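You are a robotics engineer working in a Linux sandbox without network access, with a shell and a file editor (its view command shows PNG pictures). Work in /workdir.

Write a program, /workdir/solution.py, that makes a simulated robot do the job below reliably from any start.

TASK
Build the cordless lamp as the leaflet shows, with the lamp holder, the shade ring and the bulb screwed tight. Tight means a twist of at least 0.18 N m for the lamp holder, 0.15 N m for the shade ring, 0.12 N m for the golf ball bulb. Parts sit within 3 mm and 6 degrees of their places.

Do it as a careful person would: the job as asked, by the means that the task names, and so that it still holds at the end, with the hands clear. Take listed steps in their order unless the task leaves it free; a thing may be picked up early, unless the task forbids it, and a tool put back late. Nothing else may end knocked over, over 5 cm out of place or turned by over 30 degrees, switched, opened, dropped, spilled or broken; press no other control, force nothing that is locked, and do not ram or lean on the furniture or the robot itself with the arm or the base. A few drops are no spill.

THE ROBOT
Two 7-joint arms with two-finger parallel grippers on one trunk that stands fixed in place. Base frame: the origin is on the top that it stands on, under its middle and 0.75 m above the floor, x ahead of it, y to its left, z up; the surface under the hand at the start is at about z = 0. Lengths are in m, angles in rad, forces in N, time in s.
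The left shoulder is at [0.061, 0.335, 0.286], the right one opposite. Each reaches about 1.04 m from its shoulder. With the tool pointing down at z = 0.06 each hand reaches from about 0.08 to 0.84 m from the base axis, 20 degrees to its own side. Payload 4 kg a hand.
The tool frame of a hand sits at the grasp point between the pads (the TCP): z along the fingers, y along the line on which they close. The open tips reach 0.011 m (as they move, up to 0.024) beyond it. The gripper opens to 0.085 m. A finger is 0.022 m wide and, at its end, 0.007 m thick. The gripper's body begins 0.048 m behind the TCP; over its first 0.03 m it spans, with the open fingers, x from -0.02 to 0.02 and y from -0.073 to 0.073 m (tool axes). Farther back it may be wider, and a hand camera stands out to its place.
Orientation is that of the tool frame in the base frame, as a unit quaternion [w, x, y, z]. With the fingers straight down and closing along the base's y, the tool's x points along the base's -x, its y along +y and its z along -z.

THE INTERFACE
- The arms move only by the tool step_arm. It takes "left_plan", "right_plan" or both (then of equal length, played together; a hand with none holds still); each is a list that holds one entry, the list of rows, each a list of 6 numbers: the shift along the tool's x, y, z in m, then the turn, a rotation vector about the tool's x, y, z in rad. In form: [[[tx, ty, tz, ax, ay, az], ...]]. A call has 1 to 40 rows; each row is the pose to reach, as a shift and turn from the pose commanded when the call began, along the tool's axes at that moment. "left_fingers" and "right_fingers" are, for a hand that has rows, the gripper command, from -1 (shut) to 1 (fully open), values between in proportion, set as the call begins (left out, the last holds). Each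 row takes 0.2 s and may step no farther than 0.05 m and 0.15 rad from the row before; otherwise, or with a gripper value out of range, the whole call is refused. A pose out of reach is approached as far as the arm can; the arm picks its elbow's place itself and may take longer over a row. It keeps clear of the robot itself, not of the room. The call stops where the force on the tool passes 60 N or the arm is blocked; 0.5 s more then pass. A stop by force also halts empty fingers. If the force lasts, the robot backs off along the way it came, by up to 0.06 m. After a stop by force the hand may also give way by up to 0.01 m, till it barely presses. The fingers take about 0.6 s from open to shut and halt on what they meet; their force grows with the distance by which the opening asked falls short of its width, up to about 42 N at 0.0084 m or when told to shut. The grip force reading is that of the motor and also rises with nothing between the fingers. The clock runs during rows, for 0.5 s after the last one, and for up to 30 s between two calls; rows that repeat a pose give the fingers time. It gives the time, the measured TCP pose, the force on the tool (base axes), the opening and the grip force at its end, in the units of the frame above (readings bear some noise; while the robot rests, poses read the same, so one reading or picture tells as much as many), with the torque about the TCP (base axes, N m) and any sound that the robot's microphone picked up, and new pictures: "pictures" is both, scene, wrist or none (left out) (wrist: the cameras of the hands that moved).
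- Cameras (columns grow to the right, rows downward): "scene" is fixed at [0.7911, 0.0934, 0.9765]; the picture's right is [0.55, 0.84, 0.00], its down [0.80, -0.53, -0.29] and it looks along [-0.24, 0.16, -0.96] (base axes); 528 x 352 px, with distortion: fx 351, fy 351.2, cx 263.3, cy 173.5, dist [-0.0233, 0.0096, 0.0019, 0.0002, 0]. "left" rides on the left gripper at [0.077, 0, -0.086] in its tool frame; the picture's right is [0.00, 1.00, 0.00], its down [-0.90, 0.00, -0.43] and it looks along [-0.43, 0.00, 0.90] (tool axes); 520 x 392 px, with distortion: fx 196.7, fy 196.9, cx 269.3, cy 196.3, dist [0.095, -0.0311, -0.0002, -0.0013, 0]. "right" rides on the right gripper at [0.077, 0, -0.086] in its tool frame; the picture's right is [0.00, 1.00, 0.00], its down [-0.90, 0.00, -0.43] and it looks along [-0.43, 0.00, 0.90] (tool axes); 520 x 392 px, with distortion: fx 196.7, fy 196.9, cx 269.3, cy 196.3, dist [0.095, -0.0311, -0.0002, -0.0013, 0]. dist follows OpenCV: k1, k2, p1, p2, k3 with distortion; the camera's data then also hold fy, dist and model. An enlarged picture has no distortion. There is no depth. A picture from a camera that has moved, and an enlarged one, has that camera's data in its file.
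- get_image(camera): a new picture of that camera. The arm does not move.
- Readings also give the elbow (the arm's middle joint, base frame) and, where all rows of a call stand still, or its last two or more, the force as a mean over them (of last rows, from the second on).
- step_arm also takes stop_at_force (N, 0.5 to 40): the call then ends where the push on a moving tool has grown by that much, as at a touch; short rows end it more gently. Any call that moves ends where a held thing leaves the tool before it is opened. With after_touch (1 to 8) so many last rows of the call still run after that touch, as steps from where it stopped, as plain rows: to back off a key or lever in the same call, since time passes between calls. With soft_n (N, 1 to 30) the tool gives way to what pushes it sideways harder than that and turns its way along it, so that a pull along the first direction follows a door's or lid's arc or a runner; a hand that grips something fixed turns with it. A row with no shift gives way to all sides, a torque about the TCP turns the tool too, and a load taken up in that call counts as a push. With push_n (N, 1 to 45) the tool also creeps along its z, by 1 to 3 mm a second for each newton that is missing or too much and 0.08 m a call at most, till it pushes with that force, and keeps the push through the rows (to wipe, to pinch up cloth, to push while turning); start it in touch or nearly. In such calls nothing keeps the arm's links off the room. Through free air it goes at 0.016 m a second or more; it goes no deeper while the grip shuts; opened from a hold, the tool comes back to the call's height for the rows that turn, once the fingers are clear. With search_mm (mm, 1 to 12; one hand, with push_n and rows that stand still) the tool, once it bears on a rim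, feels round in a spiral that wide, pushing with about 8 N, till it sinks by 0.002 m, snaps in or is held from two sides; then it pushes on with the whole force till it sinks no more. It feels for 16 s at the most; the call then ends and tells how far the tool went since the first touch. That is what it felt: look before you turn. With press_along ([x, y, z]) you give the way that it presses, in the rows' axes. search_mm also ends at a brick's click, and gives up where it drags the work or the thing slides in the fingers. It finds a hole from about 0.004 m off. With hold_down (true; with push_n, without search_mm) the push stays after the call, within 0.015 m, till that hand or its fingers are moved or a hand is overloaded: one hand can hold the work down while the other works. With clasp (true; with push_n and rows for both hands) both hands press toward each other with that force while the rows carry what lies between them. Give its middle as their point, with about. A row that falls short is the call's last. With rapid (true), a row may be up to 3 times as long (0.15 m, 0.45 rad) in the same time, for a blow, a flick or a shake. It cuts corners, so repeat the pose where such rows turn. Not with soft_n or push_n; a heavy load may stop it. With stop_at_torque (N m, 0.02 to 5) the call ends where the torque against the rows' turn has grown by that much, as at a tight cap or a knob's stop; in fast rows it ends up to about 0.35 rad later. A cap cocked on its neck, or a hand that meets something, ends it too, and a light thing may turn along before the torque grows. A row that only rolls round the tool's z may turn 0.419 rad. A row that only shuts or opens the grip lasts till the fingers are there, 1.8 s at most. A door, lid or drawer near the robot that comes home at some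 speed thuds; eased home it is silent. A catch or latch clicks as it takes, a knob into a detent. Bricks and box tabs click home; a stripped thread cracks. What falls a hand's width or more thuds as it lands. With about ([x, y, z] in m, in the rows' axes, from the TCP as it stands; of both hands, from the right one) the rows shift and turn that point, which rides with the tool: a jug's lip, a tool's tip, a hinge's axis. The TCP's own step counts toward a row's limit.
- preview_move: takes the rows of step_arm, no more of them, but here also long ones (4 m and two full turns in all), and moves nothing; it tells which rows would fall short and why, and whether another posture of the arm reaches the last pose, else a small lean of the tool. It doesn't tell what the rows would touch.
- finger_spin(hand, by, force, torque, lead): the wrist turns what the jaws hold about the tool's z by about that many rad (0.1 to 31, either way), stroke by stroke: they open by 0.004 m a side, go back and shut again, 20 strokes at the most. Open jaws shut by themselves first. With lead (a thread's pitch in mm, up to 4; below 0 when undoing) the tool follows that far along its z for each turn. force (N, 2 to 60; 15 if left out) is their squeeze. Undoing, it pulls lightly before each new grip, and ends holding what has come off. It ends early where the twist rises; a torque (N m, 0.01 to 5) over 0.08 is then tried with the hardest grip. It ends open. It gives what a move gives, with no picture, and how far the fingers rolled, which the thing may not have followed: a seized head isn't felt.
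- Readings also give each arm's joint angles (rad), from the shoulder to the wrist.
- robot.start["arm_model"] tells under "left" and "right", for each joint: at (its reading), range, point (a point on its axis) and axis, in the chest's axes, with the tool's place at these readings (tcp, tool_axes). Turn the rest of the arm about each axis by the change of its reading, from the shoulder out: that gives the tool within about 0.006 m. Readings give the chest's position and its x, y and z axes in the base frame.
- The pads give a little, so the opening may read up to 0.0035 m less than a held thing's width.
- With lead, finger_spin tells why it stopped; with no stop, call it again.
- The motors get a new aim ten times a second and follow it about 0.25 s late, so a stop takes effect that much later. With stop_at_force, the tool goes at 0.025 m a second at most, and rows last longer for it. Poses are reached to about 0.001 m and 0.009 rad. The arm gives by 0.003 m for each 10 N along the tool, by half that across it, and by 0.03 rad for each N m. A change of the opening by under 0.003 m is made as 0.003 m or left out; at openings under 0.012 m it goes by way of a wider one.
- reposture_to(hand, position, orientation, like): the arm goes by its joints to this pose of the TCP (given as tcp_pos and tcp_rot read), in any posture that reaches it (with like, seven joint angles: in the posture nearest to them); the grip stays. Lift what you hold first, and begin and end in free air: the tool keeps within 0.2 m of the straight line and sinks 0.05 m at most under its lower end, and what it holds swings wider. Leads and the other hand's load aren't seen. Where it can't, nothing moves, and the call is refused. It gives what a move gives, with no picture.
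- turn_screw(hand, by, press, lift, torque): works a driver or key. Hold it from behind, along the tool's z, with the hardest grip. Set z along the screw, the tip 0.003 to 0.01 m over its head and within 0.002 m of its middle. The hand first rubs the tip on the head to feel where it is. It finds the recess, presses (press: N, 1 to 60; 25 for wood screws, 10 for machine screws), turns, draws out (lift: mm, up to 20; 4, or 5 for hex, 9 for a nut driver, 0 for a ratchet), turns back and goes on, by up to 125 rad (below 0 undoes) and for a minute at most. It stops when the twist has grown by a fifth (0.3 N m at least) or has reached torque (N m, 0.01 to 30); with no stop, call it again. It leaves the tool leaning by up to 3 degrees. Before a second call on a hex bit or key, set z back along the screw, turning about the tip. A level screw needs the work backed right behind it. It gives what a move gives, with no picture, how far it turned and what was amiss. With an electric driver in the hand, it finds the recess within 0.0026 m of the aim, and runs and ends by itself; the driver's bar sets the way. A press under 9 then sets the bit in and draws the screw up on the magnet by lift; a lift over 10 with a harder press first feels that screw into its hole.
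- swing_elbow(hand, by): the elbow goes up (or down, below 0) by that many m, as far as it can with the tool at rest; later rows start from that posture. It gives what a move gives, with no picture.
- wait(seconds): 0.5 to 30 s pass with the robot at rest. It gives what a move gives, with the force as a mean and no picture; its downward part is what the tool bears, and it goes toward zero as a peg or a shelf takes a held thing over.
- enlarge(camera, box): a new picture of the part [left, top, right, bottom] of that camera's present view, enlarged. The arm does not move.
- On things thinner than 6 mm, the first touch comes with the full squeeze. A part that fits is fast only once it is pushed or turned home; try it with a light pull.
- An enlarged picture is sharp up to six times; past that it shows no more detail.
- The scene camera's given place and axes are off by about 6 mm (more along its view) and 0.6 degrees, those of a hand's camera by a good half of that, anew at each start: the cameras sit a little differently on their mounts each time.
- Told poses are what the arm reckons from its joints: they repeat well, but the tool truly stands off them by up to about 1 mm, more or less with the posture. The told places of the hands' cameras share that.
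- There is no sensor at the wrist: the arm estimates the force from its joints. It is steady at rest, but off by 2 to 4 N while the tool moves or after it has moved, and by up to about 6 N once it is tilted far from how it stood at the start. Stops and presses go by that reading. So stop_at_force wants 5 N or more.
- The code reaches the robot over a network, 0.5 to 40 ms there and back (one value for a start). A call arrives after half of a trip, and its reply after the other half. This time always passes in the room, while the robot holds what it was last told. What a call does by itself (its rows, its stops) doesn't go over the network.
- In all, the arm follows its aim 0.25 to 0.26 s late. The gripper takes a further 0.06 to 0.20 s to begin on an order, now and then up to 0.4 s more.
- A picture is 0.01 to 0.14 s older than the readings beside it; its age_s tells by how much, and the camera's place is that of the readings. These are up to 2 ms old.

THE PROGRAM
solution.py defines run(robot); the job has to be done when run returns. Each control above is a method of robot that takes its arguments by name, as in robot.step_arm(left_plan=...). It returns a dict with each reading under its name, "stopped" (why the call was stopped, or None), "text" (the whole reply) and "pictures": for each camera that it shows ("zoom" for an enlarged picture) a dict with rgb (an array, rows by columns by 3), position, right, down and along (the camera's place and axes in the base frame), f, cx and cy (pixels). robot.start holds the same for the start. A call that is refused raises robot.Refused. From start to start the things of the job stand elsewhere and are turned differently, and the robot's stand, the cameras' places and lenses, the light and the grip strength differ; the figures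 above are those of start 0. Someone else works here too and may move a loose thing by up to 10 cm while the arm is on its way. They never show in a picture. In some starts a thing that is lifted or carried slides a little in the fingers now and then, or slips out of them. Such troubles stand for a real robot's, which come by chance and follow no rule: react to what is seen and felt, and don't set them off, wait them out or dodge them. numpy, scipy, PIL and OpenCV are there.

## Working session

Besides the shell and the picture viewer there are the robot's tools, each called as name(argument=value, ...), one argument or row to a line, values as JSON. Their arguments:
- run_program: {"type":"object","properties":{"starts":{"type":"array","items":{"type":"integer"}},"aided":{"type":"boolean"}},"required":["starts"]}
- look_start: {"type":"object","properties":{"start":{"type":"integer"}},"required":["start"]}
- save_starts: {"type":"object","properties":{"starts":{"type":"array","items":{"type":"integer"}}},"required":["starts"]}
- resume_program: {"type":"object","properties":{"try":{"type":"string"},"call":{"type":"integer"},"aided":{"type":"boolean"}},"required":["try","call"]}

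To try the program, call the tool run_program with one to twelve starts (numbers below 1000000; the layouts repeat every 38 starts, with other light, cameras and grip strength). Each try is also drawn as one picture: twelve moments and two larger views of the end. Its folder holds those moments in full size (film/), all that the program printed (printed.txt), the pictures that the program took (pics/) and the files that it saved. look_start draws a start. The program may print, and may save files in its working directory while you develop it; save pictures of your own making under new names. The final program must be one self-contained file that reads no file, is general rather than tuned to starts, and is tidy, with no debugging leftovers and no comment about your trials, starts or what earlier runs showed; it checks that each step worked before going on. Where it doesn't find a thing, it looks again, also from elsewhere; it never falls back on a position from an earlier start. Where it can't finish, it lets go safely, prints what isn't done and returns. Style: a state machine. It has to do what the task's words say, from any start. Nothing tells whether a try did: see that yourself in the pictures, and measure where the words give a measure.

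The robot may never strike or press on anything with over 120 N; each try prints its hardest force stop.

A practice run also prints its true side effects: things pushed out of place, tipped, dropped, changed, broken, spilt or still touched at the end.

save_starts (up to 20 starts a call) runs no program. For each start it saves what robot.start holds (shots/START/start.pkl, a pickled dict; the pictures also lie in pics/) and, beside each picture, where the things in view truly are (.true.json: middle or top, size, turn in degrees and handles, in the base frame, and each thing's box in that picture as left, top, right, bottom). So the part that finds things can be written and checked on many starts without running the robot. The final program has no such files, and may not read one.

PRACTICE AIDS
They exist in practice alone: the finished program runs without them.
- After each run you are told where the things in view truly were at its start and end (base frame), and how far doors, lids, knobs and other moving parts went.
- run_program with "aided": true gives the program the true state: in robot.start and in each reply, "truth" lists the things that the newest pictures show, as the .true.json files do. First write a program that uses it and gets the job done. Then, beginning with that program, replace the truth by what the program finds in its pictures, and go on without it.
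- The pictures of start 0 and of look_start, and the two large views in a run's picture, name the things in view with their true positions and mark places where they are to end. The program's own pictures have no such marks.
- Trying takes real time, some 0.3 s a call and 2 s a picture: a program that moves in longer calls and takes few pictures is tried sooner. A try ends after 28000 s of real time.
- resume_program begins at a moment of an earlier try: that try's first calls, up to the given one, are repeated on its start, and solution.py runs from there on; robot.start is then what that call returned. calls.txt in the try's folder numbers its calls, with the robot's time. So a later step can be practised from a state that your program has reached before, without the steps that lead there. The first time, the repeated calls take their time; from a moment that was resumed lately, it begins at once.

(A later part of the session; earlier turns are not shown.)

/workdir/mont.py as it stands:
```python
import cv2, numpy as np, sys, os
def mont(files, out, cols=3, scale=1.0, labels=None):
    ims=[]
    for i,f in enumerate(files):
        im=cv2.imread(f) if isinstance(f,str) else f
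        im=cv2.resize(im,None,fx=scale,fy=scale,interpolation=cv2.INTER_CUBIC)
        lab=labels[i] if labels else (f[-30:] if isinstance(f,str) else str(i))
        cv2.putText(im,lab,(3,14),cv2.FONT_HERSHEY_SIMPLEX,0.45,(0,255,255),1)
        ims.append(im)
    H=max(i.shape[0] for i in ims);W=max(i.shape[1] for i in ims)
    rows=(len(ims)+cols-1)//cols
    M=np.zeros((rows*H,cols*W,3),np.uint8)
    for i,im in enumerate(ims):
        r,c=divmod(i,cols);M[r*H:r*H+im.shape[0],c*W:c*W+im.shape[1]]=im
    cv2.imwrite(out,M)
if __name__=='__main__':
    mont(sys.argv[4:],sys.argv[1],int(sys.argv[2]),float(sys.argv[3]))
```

```bash
cd /workdir; cd runs/015_start20; cat printed.txt | sed -e 's/ err \[[^]]*\] rot \[[^]]*\]//' -e 's/ q \[[^]]*\]//' | cut -c1-150 ; tail -1 calls.txt
```

```text
   open Mz 0.11 [-0.2, 1.3, 0.9]
cgo [0.419  0.3    0.2805] F [-0.1, 1.7, 0.7] 0.09 None 472.8 []
roll -2.6 [0.419  0.3    0.2805] F [0.2, 0.6, -0.2] Mz 0.1 475.4 []
grip left 0.0 0.04 40.8 [0.1, 0.9, 0.1] []
roll 4.4 [0.419  0.3    0.2795] F [-0.6, -3.1, 0.3] Mz 0.09 480.9 []
   base -11.0 holder -165.0 ring 45.0 [0.257, 0.272] bulb 130.0 shade -89.0
   open Mz 0.1 [0.5, 0.3, 0.2]
roll -4.4 [0.419  0.3    0.2795] F [0.2, 0.8, 0.8] Mz 0.05 486.3 []
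grip left 0.0 0.04 40.6 [1.1, 1.0, -0.6] []
roll 4.4 [0.419  0.3    0.2785] F [-1.3, -2.7, 0.1] Mz -0.01 492.3 []
   base -11.0 holder -165.0 ring 152.0 [0.255, 0.27] bulb 130.0 shade -89.0
   open Mz 0.02 [-0.3, 2.0, 0.3]
roll -4.4 [0.419  0.3    0.2785] F [0.3, 1.8, 0.7] Mz -0.03 498.0 []
grip left 0.0 0.04 40.3 [-0.1, 0.6, 0.1] []
roll 4.4 [0.419  0.3    0.2776] F [1.5, -0.2, 1.1] Mz 0.01 504.7 []
   base -11.0 holder -165.0 ring -101.0 [0.254, 0.269] bulb 130.0 shade -89.0
   open Mz -0.04 [0.5, 1.7, 1.1]
roll -4.4 [0.419  0.3    0.2776] F [-0.1, 1.3, -0.9] Mz 0.12 510.8 []
grip left 0.0 0.04 40.6 [-0.5, 1.6, -0.1] []
roll 4.4 [0.419  0.3    0.2766] F [2.5, 1.5, 0.2] Mz -0.23 515.9 ['stopped in row 11 (left hand): the torque grew by the amount asked; the commanded p
   base -24.0 holder -154.0 ring 52.0 [0.253, 0.268] bulb 131.0 shade -78.0
   open Mz -0.11 [1.0, 0.9, 0.3]
roll -1.0 [0.4187 0.3005 0.2764] F [0.0, 1.2, 0.7] Mz 0.03 518.7 []
cgo [0.4187 0.3005 0.2764] F [0.0, 1.1, 1.2] -0.01 None 519.4 []
grip left 0.0 0.0397 41.0 [-0.2, 0.8, 1.1] []
cgo [0.4187 0.3005 0.2764] F [-0.2, 1.0, 1.1] 0.01 None 521.5 []
roll 0.12 [0.4187 0.3005 0.2764] F [0.8, 0.4, 0.1] Mz 0.21 522.2 []
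roll 0.12 [0.4187 0.3005 0.2764] F [-0.1, 0.6, 0.4] Mz 0.3 522.9 []
   base -27.0 holder -163.0 ring 51.0 [0.253, 0.268] bulb 130.0 shade -88.0
roll 0.12 [0.4187 0.3005 0.2764] F [0.1, 2.2, 0.8] Mz 0.3 523.7 []
roll 0.12 [0.4187 0.3005 0.2764] F [0.9, 1.4, 1.0] Mz 0.35 524.4 []
   base -36.0 holder -168.0 ring 51.0 [0.253, 0.268] bulb 131.0 shade -92.0
roll 0.12 [0.4187 0.3005 0.2764] F [3.0, 3.6, 0.4] Mz 0.21 525.2 []
roll 0.12 [0.4187 0.3005 0.2764] F [-0.8, 0.5, -1.0] Mz 0.27 525.9 []
   base -48.0 holder -169.0 ring 51.0 [0.253, 0.268] bulb 131.0 shade -93.0
cgo [0.4187 0.3005 0.2764] F [-1.6, 0.2, -0.9] 0.16 None 526.7 []
   open Mz -0.03 [-1.7, 0.5, -0.4]
cgo [0.4187 0.3005 0.2774] F [-0.9, 0.4, -0.5] -0.02 None 528.7 []
grip left 0.0 0.0397 41.1 [-0.8, 1.0, -0.4] []
cgo [0.4187 0.3005 0.2756] F [-1.7, 1.0, 4.0] -0.07 None 530.8 []
roll 0.12 [0.4187 0.3005 0.2756] F [-0.7, 1.1, 4.6] Mz 0.51 531.5 []
roll 0.12 [0.4187 0.3005 0.2756] F [-0.7, 0.8, 3.8] Mz 0.4 532.3 []
   base -50.0 holder -179.0 ring 50.0 [0.253, 0.268] bulb 130.0 shade -104.0
roll 0.12 [0.4187 0.3005 0.2756] F [-1.2, 2.3, 4.8] Mz 0.37 533.0 []
roll 0.12 [0.4187 0.3005 0.2756] F [-0.9, 0.5, 5.0] Mz 0.3 533.8 []
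   base -61.0 holder 179.0 ring 50.0 [0.253, 0.268] bulb 130.0 shade -106.0
roll 0.12 [0.4187 0.3005 0.2756] F [0.1, 1.5, 4.6] Mz 0.55 534.5 []
roll 0.12 [0.4187 0.3005 0.2756] F [-1.0, 1.9, 3.9] Mz 0.52 535.5 []
   base -73.0 holder 178.0 ring 50.0 [0.253, 0.268] bulb 130.0 shade -107.0
cgo [0.4187 0.3005 0.2764] F [-0.8, 1.7, 2.0] 0.3 None 536.2 []
   open Mz -0.11 [-0.9, 1.6, -1.1]
cgo [0.4187 0.3005 0.2774] F [-0.7, 1.2, -1.3] 0.02 None 538.3 []
grip left 0.0 0.04 40.5 [-0.3, 0.3, 0.1] []
cgo [0.4187 0.3005 0.2732] F [-2.3, 0.7, 8.5] 0.03 None 540.3 []
roll 0.12 [0.4187 0.3005 0.2732] F [-2.0, 0.4, 8.7] Mz 0.56 541.1 []
roll 0.12 [0.4187 0.3005 0.2732] F [-1.1, 1.5, 7.6] Mz 0.51 541.8 []
   base -79.0 holder 172.0 ring 49.0 [0.253, 0.268] bulb 130.0 shade -114.0
roll 0.12 [0.4187 0.3005 0.2732] F [-0.5, -0.1, 9.5] Mz 0.3 542.7 []
roll 0.12 [0.4187 0.3005 0.2732] F [-1.4, 0.8, 7.6] Mz 0.43 543.4 []
   base -88.0 holder 169.0 ring 50.0 [0.253, 0.268] bulb 131.0 shade -116.0
roll 0.12 [0.4187 0.3005 0.2732] F [-0.2, 0.4, 8.2] Mz 0.36 544.1 []
roll 0.12 [0.4187 0.3005 0.2732] F [0.1, 1.7, 6.7] Mz 0.39 544.9 []
   base -98.0 holder 167.0 ring 49.0 [0.253, 0.268] bulb 130.0 shade -119.0
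cgo [0.4187 0.3005 0.2764] F [2.2, 1.6, 0.9] 0.23 None 545.6 []
   open Mz -0.01 [0.3, 1.5, -1.2]
cgo [0.419 0.3   0.303] F [-0.5, 1.8, -1.2] 0.05 None 547.7 []
roll -2.6 [0.419 0.3   0.303] F [0.9, 0.6, 0.1] Mz 0.09 550.6 []
grip left 0.0 0.0345 40.9 [0.9, 0.9, 0.1] []
cgo [0.419 0.3   0.294] F [-4.8, -0.7, 23.3] 0.02 None 553.2 []
roll 0.15 [0.419 0.3   0.294] F [-4.6, 0.9, 21.6] Mz 0.62 553.9 []
roll 0.15 [0.419 0.3   0.294] F [-4.1, 0.5, 19.2] Mz 0.62 554.6 []
   base -100.0 holder 158.0 ring 49.0 [0.253, 0.268] bulb 131.0 shade -128.0
roll 0.15 [0.419 0.3   0.294] F [-2.5, 3.7, 20.6] Mz 0.79 555.4 []
roll 0.15 [0.419 0.3   0.294] F [1.7, 2.5, 18.1] Mz 0.71 556.1 []
   base -107.0 holder 149.0 ring 49.0 [0.252, 0.268] bulb 131.0 shade -137.0
roll 0.15 [0.419 0.3   0.294] F [-0.4, 2.1, 19.4] Mz 0.77 556.9 []
roll 0.15 [0.419 0.3   0.294] F [1.4, 0.7, 17.9] Mz 0.74 557.6 []
   base -110.0 holder 136.0 ring 49.0 [0.252, 0.267] bulb 130.0 shade -150.0
roll 0.15 [0.419 0.3   0.294] F [-3.3, 1.9, 18.6] Mz 0.56 558.4 []
roll 0.15 [0.419 0.3   0.294] F [0.4, -0.3, 15.5] Mz 0.71 559.1 []
   base -125.0 holder 135.0 ring 49.0 [0.252, 0.267] bulb 131.0 shade -151.0
roll 0.15 [0.419 0.3   0.294] F [-1.2, 1.9, 16.0] Mz 0.54 559.9 []
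roll 0.15 [0.419 0.3   0.294] F [-2.3, 0.5, 14.4] Mz 0.56 560.6 []
   base -141.0 holder 135.0 ring 49.0 [0.252, 0.267] bulb 130.0 shade -151.0
roll 0.15 [0.419 0.3   0.294] F [-0.5, -0.2, 14.7] Mz 0.58 561.4 []
roll 0.15 [0.419 0.3   0.294] F [0.3, 0.5, 15.9] Mz 0.53 562.1 []
   base -156.0 holder 134.0 ring 49.0 [0.252, 0.267] bulb 130.0 shade -152.0
roll 0.15 [0.419 0.3   0.294] F [0.6, 0.9, 15.3] Mz 0.48 562.9 []
roll 0.15 [0.419 0.3   0.294] F [1.0, 0.9, 15.1] Mz 0.54 563.6 []
   base -172.0 holder 134.0 ring 49.0 [0.252, 0.267] bulb 130.0 shade -152.0
   open Mz -0.02 [0.3, 0.9, 0.3]
373 565.5 s step_arm
```

```bash
cd /workdir && ls && cat xlib.py
```

```text
e1.py
e10.py
e11.py
e12.py
e2.py
e3.py
e4.py
e5.py
e6.py
e7.py
e8.py
e9.py
k1.py
mont.py
pics
rect.py
runs
shots
solution.py
start0
v
xlib.py
import numpy as np, cv2, math, pickle, time
from scipy.spatial.transform import Rotation as Rot
def q2R(q): return Rot.from_quat([q[1],q[2],q[3],q[0]]).as_matrix()
def R2q(R):
    q=Rot.from_matrix(R).as_quat(); return [float(q[3]),float(q[0]),float(q[1]),float(q[2])]
def Rz(a): return Rot.from_rotvec([0,0,a]).as_matrix()
def Ry(a): return Rot.from_rotvec([0,a,0]).as_matrix()
DOWN=np.diag([-1.,1,-1])
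def tool(yaw,tilt=0):
    # yaw: heading; camera is on the -heading side; tilt>0: fingers point toward -heading (camera on top)
    return Rz(yaw)@Ry(tilt)@DOWN
class X:
    def __init__(s,robot):
        s.r=robot; s.last=dict(robot.start); s.truth={}; s.upd(robot.start); s.n=0; s.cams={}
    def upd(s,r):
        s.last.update(r)
        tr=r.get('truth')
        if tr:
            if isinstance(tr,dict): tr=tr.get('things',tr)
            s.raw=tr
        return r
    def find(s,name):
        return [t for t in s.raw if t['name']==name]
    def pose(s,h): return np.array(s.last[h+'_tcp_pos']),q2R(s.last[h+'_tcp_rot'])
    def go(s,h,p,R=None,step=0.04,ang=0.12,hold=0,fingers=None,**kw):
        p0,R0=s.pose(h)
        if R is None: R=R0
        d=R0.T@(np.array(p)-p0); w=Rot.from_matrix(R0.T@R).as_rotvec()
        n=max(1,int(np.ceil(max(np.linalg.norm(d)/step,np.linalg.norm(w)/ang))))
        n=min(n,40-hold)
        rows=[list(map(float,np.r_[d,w]*(i+1)/n)) for i in range(n)]
        rows+=[rows[-1]]*hold
        a={h+'_plan':[rows]}
        if fingers is not None: a[h+'_fingers']=fingers
        kw.setdefault('pictures','none')
        r=s.upd(s.r.step_arm(**a,**kw))
        p1,R1=s.pose(h)
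        print('go',h,np.round(p,4),'err',np.round((p1-p)*1000,1),'rot',np.round(Rot.from_matrix(R1@R.T).as_rotvec(degrees=True),2),'F',r[h+'_contact_force'],'w',r[h+'_grip_width'],r['stopped'],'t',r['time_s'],s.extra(r))
        return r
    def extra(s,r):
        std=('time_s','left_','right_','chest','left joints allow','right joints allow')
        return [l for l in r['text'].split('\n') if not l.startswith(std)]
    def grip(s,h,w,n=4):
        r=s.upd(s.r.step_arm(**{h+'_plan':[[[0]*6]*n],h+'_fingers':float(np.clip(w/0.085*2-1,-1,1))},pictures='none'))
        print('grip',h,w,r[h+'_grip_width'],r[h+'_grasp_force'],r[h+'_contact_force'],s.extra(r)); return r
    def img(s,cam):
        r=s.upd(s.r.get_image(camera=cam)); return r['pictures'][cam]
    def zoom(s,cam,box):
        W,H=(528,352) if cam=='scene' else (520,392); box=np.clip(box,0,[W,H,W,H]); r=s.upd(s.r.enlarge(camera=cam,box=[int(round(b)) for b in box])); return r['pictures']['zoom']
    def cam(s,c):
        if c not in s.cams: s.cams[c]=s.r.start.get('pictures',{}).get(c) or s.img(c)
        return s.cams[c]
    def say(s,r,h='left'):
        s.upd(r); print('  ->',r[h+'_tcp_pos'],'F',r[h+'_contact_force'],'M',r[h+'_moment'],'w',r[h+'_grip_width'],'q7',r[h+'_joint angles'][6],r['stopped'],r['time_s'],s.extra(r),{k:v for k,v in r.items() if not k.startswith(('left_','right_','chest','time','text','truth','pictures','stopped'))}); return r
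    def campose(s,h):
        p,R=s.pose(h)
        return p+R@np.array([0.077,0,-0.086]),R@np.array([[0,1,0],[-.903,0,-.43],[-.43,0,.903]]).T
    def zoom_at(s,h,P,half,name=None):
        if h=='scene':
            c=s.cam('scene'); o=c['position'];C=np.array([c['right'],c['down'],c['along']]).T;f,cx,cy=c['f'],c['cx'],c['cy'];a=2/3
        else:
            o,C=s.campose(h);c=s.cam(h);f,cx,cy=c['f'],c['cx'],c['cy'];a=.75
        v=C.T@(np.array(P)-o);u=f*v[:2]/v[2]+[cx,cy];r=f*half/v[2]
        z=s.zoom(h,[u[0]-r/a,u[1]-r,u[0]+r/a,u[1]+r])
        if name: cv2.imwrite(name+'.png',z['rgb'][:,:,::-1]); pickle.dump(z,open(name+'.pkl','wb'))
        return z
class Kin:
    def __init__(s,start,h):
        m=start['arm_model'][h]; C=np.array(start['chest axes']).T; c=np.array(start['chest position'])
        s.q0=np.array(m['at']); s.lim=np.array(m['range'])
        s.pt=np.array(m['point'])@C.T+c; s.ax=np.array(m['axis'])@C.T; s.ax/=np.linalg.norm(s.ax,axis=1)[:,None]
        s.p=C@np.array(m['tcp'])+c; s.R=C@np.array(m['tool_axes']).T
    def fk(s,q):
        R=np.eye(3);t=np.zeros(3);P=[];A=[]
        for i in range(7):
            P.append(R@s.pt[i]+t);A.append(R@s.ax[i])
            Ri=cv2.Rodrigues(s.ax[i]*(q[i]-s.q0[i]))[0]
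            t=t+R@(s.pt[i]-Ri@s.pt[i]);R=R@Ri
        return R@s.p+t,R@s.R,np.array(P),np.array(A)
    def ik(s,p,R,q,it=60):
        q=np.array(q,float)
        for k in range(it):
            pp,RR,P,A=s.fk(q)
            e=np.r_[p-pp,0.3*cv2.Rodrigues(R@RR.T)[0].ravel()]
            if np.linalg.norm(e)<1e-4: return q
            J=np.vstack([np.cross(A,pp-P).T,0.3*A.T])
            dq=J.T@np.linalg.solve(J@J.T+1e-4*np.eye(6),e)
            q+=dq*min(1,0.4/np.abs(dq).max())
        return None
def posture(x,h,p,R):
    K=Kin(x.r.start,h); sg=-1 if h=='left' else 1
    d=np.array(p)-K.pt[1]; a=math.atan2(d[1],d[0]); best=None
    for q7 in (0,1.5,-1.5):
        q=K.ik(np.array(p),R,[sg*a,0.5,0,1.5,0,1.1,q7])
        if q is None: continue
        q=(q+np.pi)%(2*np.pi)-np.pi
        m=min((q-K.lim[:,0]).min(),(K.lim[:,1]-q).min())
        if best is None or m>best[0]: best=(m,q)
    print('posture',best)
    r=x.upd(x.r.reposture_to(hand=h,position=[float(v) for v in p],orientation=R2q(R),like=[float(v) for v in best[1]]))
    print('repost',r[h+'_tcp_pos'],r[h+'_joint angles'],r['time_s'],x.extra(r))
def tell(x,names=None):
    x.img('scene')
    for t in x.raw:
        if names is None or t['name'] in names: print('   ',t['name'],t['centre'],t['yaw'],t['tilt'],t['foot_top_z'])
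def tipz(w): return 0.024-0.05715+math.sqrt(0.05715**2-(w/2-0.0062)**2)
def roll(x,h,ang,lead=0,step=0.4,hold=0,fingers=None,**kw):
    n=int(np.ceil(abs(ang)/step))
    rows=[[0,0,lead*ang*(i+1)/n/(2*np.pi),0,0,ang*(i+1)/n] for i in range(n)]
    rows+=[rows[-1]]*hold
    if fingers is not None: kw[h+'_fingers']=fingers/0.085*2-1
    return x.say(x.r.step_arm(**{h+'_plan':[rows]},pictures='none',**kw),h)
def cgo(x,h,p,R,step=0.04,ang=0.12,hold=0,fingers=None,**kw):
    p0,R0=x.cmd
    d=R0.T@(np.array(p)-p0); w=Rot.from_matrix(R0.T@R).as_rotvec()
    n=max(1,int(np.ceil(max(np.linalg.norm(d)/step,np.linalg.norm(w)/ang))))
    rows=[list(map(float,np.r_[d,w]*(i+1)/n)) for i in range(n)]
    rows+=[rows[-1]]*hold
    if fingers is not None: kw[h+'_fingers']=fingers/0.085*2-1
    r=x.upd(x.r.step_arm(**{h+'_plan':[rows]},pictures='none',**kw))
    x.cmd=(np.array(p),R); p1,R1=x.pose(h)
    print('cgo',np.round(p,4),'err',np.round((p1-p)*1000,1),'rot',np.round(Rot.from_matrix(R1@R.T).as_rotvec(degrees=True),2),'F',r[h+'_contact_force'],r[h+'_moment'][2],r['stopped'],r['time_s'],x.extra(r))
    if r['stopped']: x.cmd=x.pose(h)
    return r
def croll(x,h,a,lead=0,step=0.4,hold=0,fingers=None,**kw):
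    p0,R0=x.cmd
    n=int(np.ceil(abs(a)/step)); dz=lead*a/2/np.pi
    rows=[[0,0,dz*(i+1)/n,0,0,a*(i+1)/n] for i in range(n)]; rows+=[rows[-1]]*hold
    if fingers is not None: kw[h+'_fingers']=fingers/0.085*2-1
    r=x.upd(x.r.step_arm(**{h+'_plan':[rows]},pictures='none',**kw))
    p,R=p0+R0[:,2]*dz,R0@Rz(a); x.cmd=(p,R); p1,R1=x.pose(h)
    print('roll',a,np.round(p,4),'err',np.round((p1-p)*1000,1),'rot',np.round(Rot.from_matrix(R1@R.T).as_rotvec(degrees=True),2),'F',r[h+'_contact_force'],'Mz',r[h+'_moment'][2],'q',np.round(r[h+'_joint angles'],1),r['time_s'],x.extra(r))
    if r['stopped']:
        x.cmd=(p1,tool(math.atan2(-R1[1,0],-R1[0,0])))
    return r
```

```bash
cd /workdir && ls runs && ls runs/005_start30 | head -100 && ls runs/006_start20 && cat shots/0/pics/000_scene.true.json | head -150
```

```text
002_start1
004_start30
005_start30
006_start20
007_start20
008_start20
009_start20
010_start20
011_start20
012_start20
013_start20
014_start20
015_start20
bulb.pkl
bulb.png
calls.txt
collar.pkl
collar.png
film
film.png
grip1.pkl
grip1.png
holder.pkl
holder.png
large.pkl
large.png
pics
printed.txt
ring.pkl
ring.png
shade.pkl
shade.png
sleeve.pkl
sleeve.png
small.pkl
small.png
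solution.py
spacer.pkl
spacer.png
tip.pkl
tip.png
calls.txt
film
film.png
hand_foot.pkl
hand_foot.png
hand_large.pkl
hand_large.png
hand_medium.pkl
hand_medium.png
hand_neck.pkl
hand_neck.png
hand_small.pkl
hand_small.png
hand_spacer.pkl
hand_spacer.png
pics
printed.txt
solution.py
stack.pkl
stack.png
{"time_s": 0.0, "things": [{"name": "lamp base", "centre": [0.379, 0.162, 0.114], "size": [0.12, 0.12, 0.228], "yaw": -77.0, "tilt": 0, "foot_top_z": [0.0, 0.228], "box": [186, 111, 227, 166]}, {"name": "foot collar", "centre": [0.606, 0.118, 0.014], "size": [0.04, 0.04, 0.018], "yaw": 122.0, "tilt": 0, "foot_top_z": [0.005, 0.023], "box": [228, 211, 243, 225]}, {"name": "large crystal ball", "centre": [0.521, -0.123, 0.031], "size": [0.056, 0.056, 0.052], "yaw": -3.0, "tilt": 0, "foot_top_z": [0.005, 0.057], "box": [131, 230, 153, 252]}, {"name": "spacer", "centre": [0.654, -0.013, 0.011], "size": [0.024, 0.024, 0.012], "yaw": -53.0, "tilt": 0, "foot_top_z": [0.005, 0.017], "box": [199, 255, 209, 265]}, {"name": "medium crystal ball", "centre": [0.559, -0.038, 0.027], "size": [0.048, 0.048, 0.043], "yaw": 119.0, "tilt": 0, "foot_top_z": [0.005, 0.048], "box": [168, 226, 186, 244]}, {"name": "spacer", "centre": [0.442, 0.021, 0.011], "size": [0.024, 0.024, 0.012], "yaw": 122.0, "tilt": 0, "foot_top_z": [0.005, 0.017], "box": [171, 185, 180, 194]}, {"name": "small crystal ball", "centre": [0.497, 0.049, 0.022], "size": [0.04, 0.04, 0.034], "yaw": -94.0, "tilt": 0, "foot_top_z": [0.005, 0.039], "box": [186, 192, 201, 206]}, {"name": "neck sleeve", "centre": [0.711, 0.014, 0.017], "size": [0.019, 0.019, 0.024], "yaw": -153.0, "tilt": 0, "foot_top_z": [0.005, 0.029], "box": [220, 269, 228, 276]}, {"name": "drum shade", "centre": [0.287, 0.378, 0.05], "size": [0.16, 0.161, 0.09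], "yaw": 122.0, "tilt": 0, "foot_top_z": [0.005, 0.095], "box": [222, 49, 277, 112]}, {"name": "lamp holder", "centre": [0.462, 0.393, 0.034], "size": [0.035, 0.035, 0.058], "yaw": 122.0, "tilt": 0, "foot_top_z": [0.005, 0.063], "box": [281, 116, 293, 132]}, {"name": "shade ring", "centre": [0.371, 0.466, 0.013], "size": [0.04, 0.04, 0.015], "yaw": -161.0, "tilt": 0, "foot_top_z": [0.005, 0.02], "box": [282, 87, 296, 100]}, {"name": "golf ball bulb", "centre": [0.313, 0.494, 0.022], "size": [0.035, 0.035, 0.05], "yaw": -59.0, "tilt": 90, "foot_top_z": [0.002, 0.043], "box": [278, 68, 294, 80]}, {"name": "cordless lamp leaflet", "centre": [0.196, 0.035, 0.133], "size": [0.42, 0.193, 0.265], "yaw": 121.0, "tilt": 0, "foot_top_z": [0.0, 0.265], "box": [30, 1, 200, 197]}, {"name": "lamp stem tray", "centre": [0.561, 0.001, 0.008], "size": [0.23, 0.3, 0.015], "yaw": 122.0, "tilt": 0, "foot_top_z": [0.0, 0.015], "box": [124, 172, 257, 290]}, {"name": "lamp shade tray", "centre": [0.334, 0.408, 0.012], "size": [0.26, 0.32, 0.023], "yaw": 122.0, "tilt": 0, "foot_top_z": [0.0, 0.023], "box": [203, 45, 323, 149]}]}
```

View /workdir/start0/pics/000_scene.png

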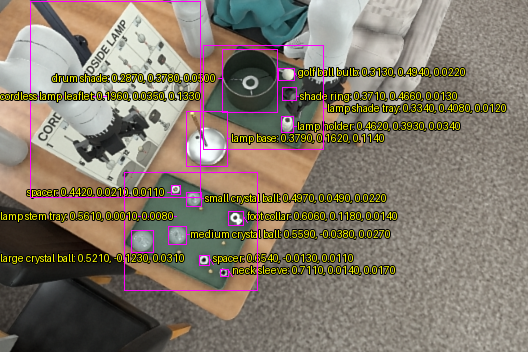

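```bash
cd /workdir && python3 mont.py v/a.png 4 1 $(for i in 0 1 2 3 4 5 6 7 9 10 11 12; do echo shots/$i/pics/000_scene.png; done) && python3 mont.py v/b.png 4 1 $(for i in 13 14 15 16 17 18 19 20 21 22 23 24; do echo shots/$i/pics/000_scene.png; done) && python3 mont.py v/c.png 4 1 $(for i in 25 26 27 28 29 30 31 32 33 34 35 36 37; do echo shots/$i/pics/000_scene.png; done); python3 mont.py v/d.png 4 1 runs/005_start30/{bulb,collar,holder,large,ring,shade,sleeve,small,spacer,tip,grip1}.png
```

```text
(no output)
```

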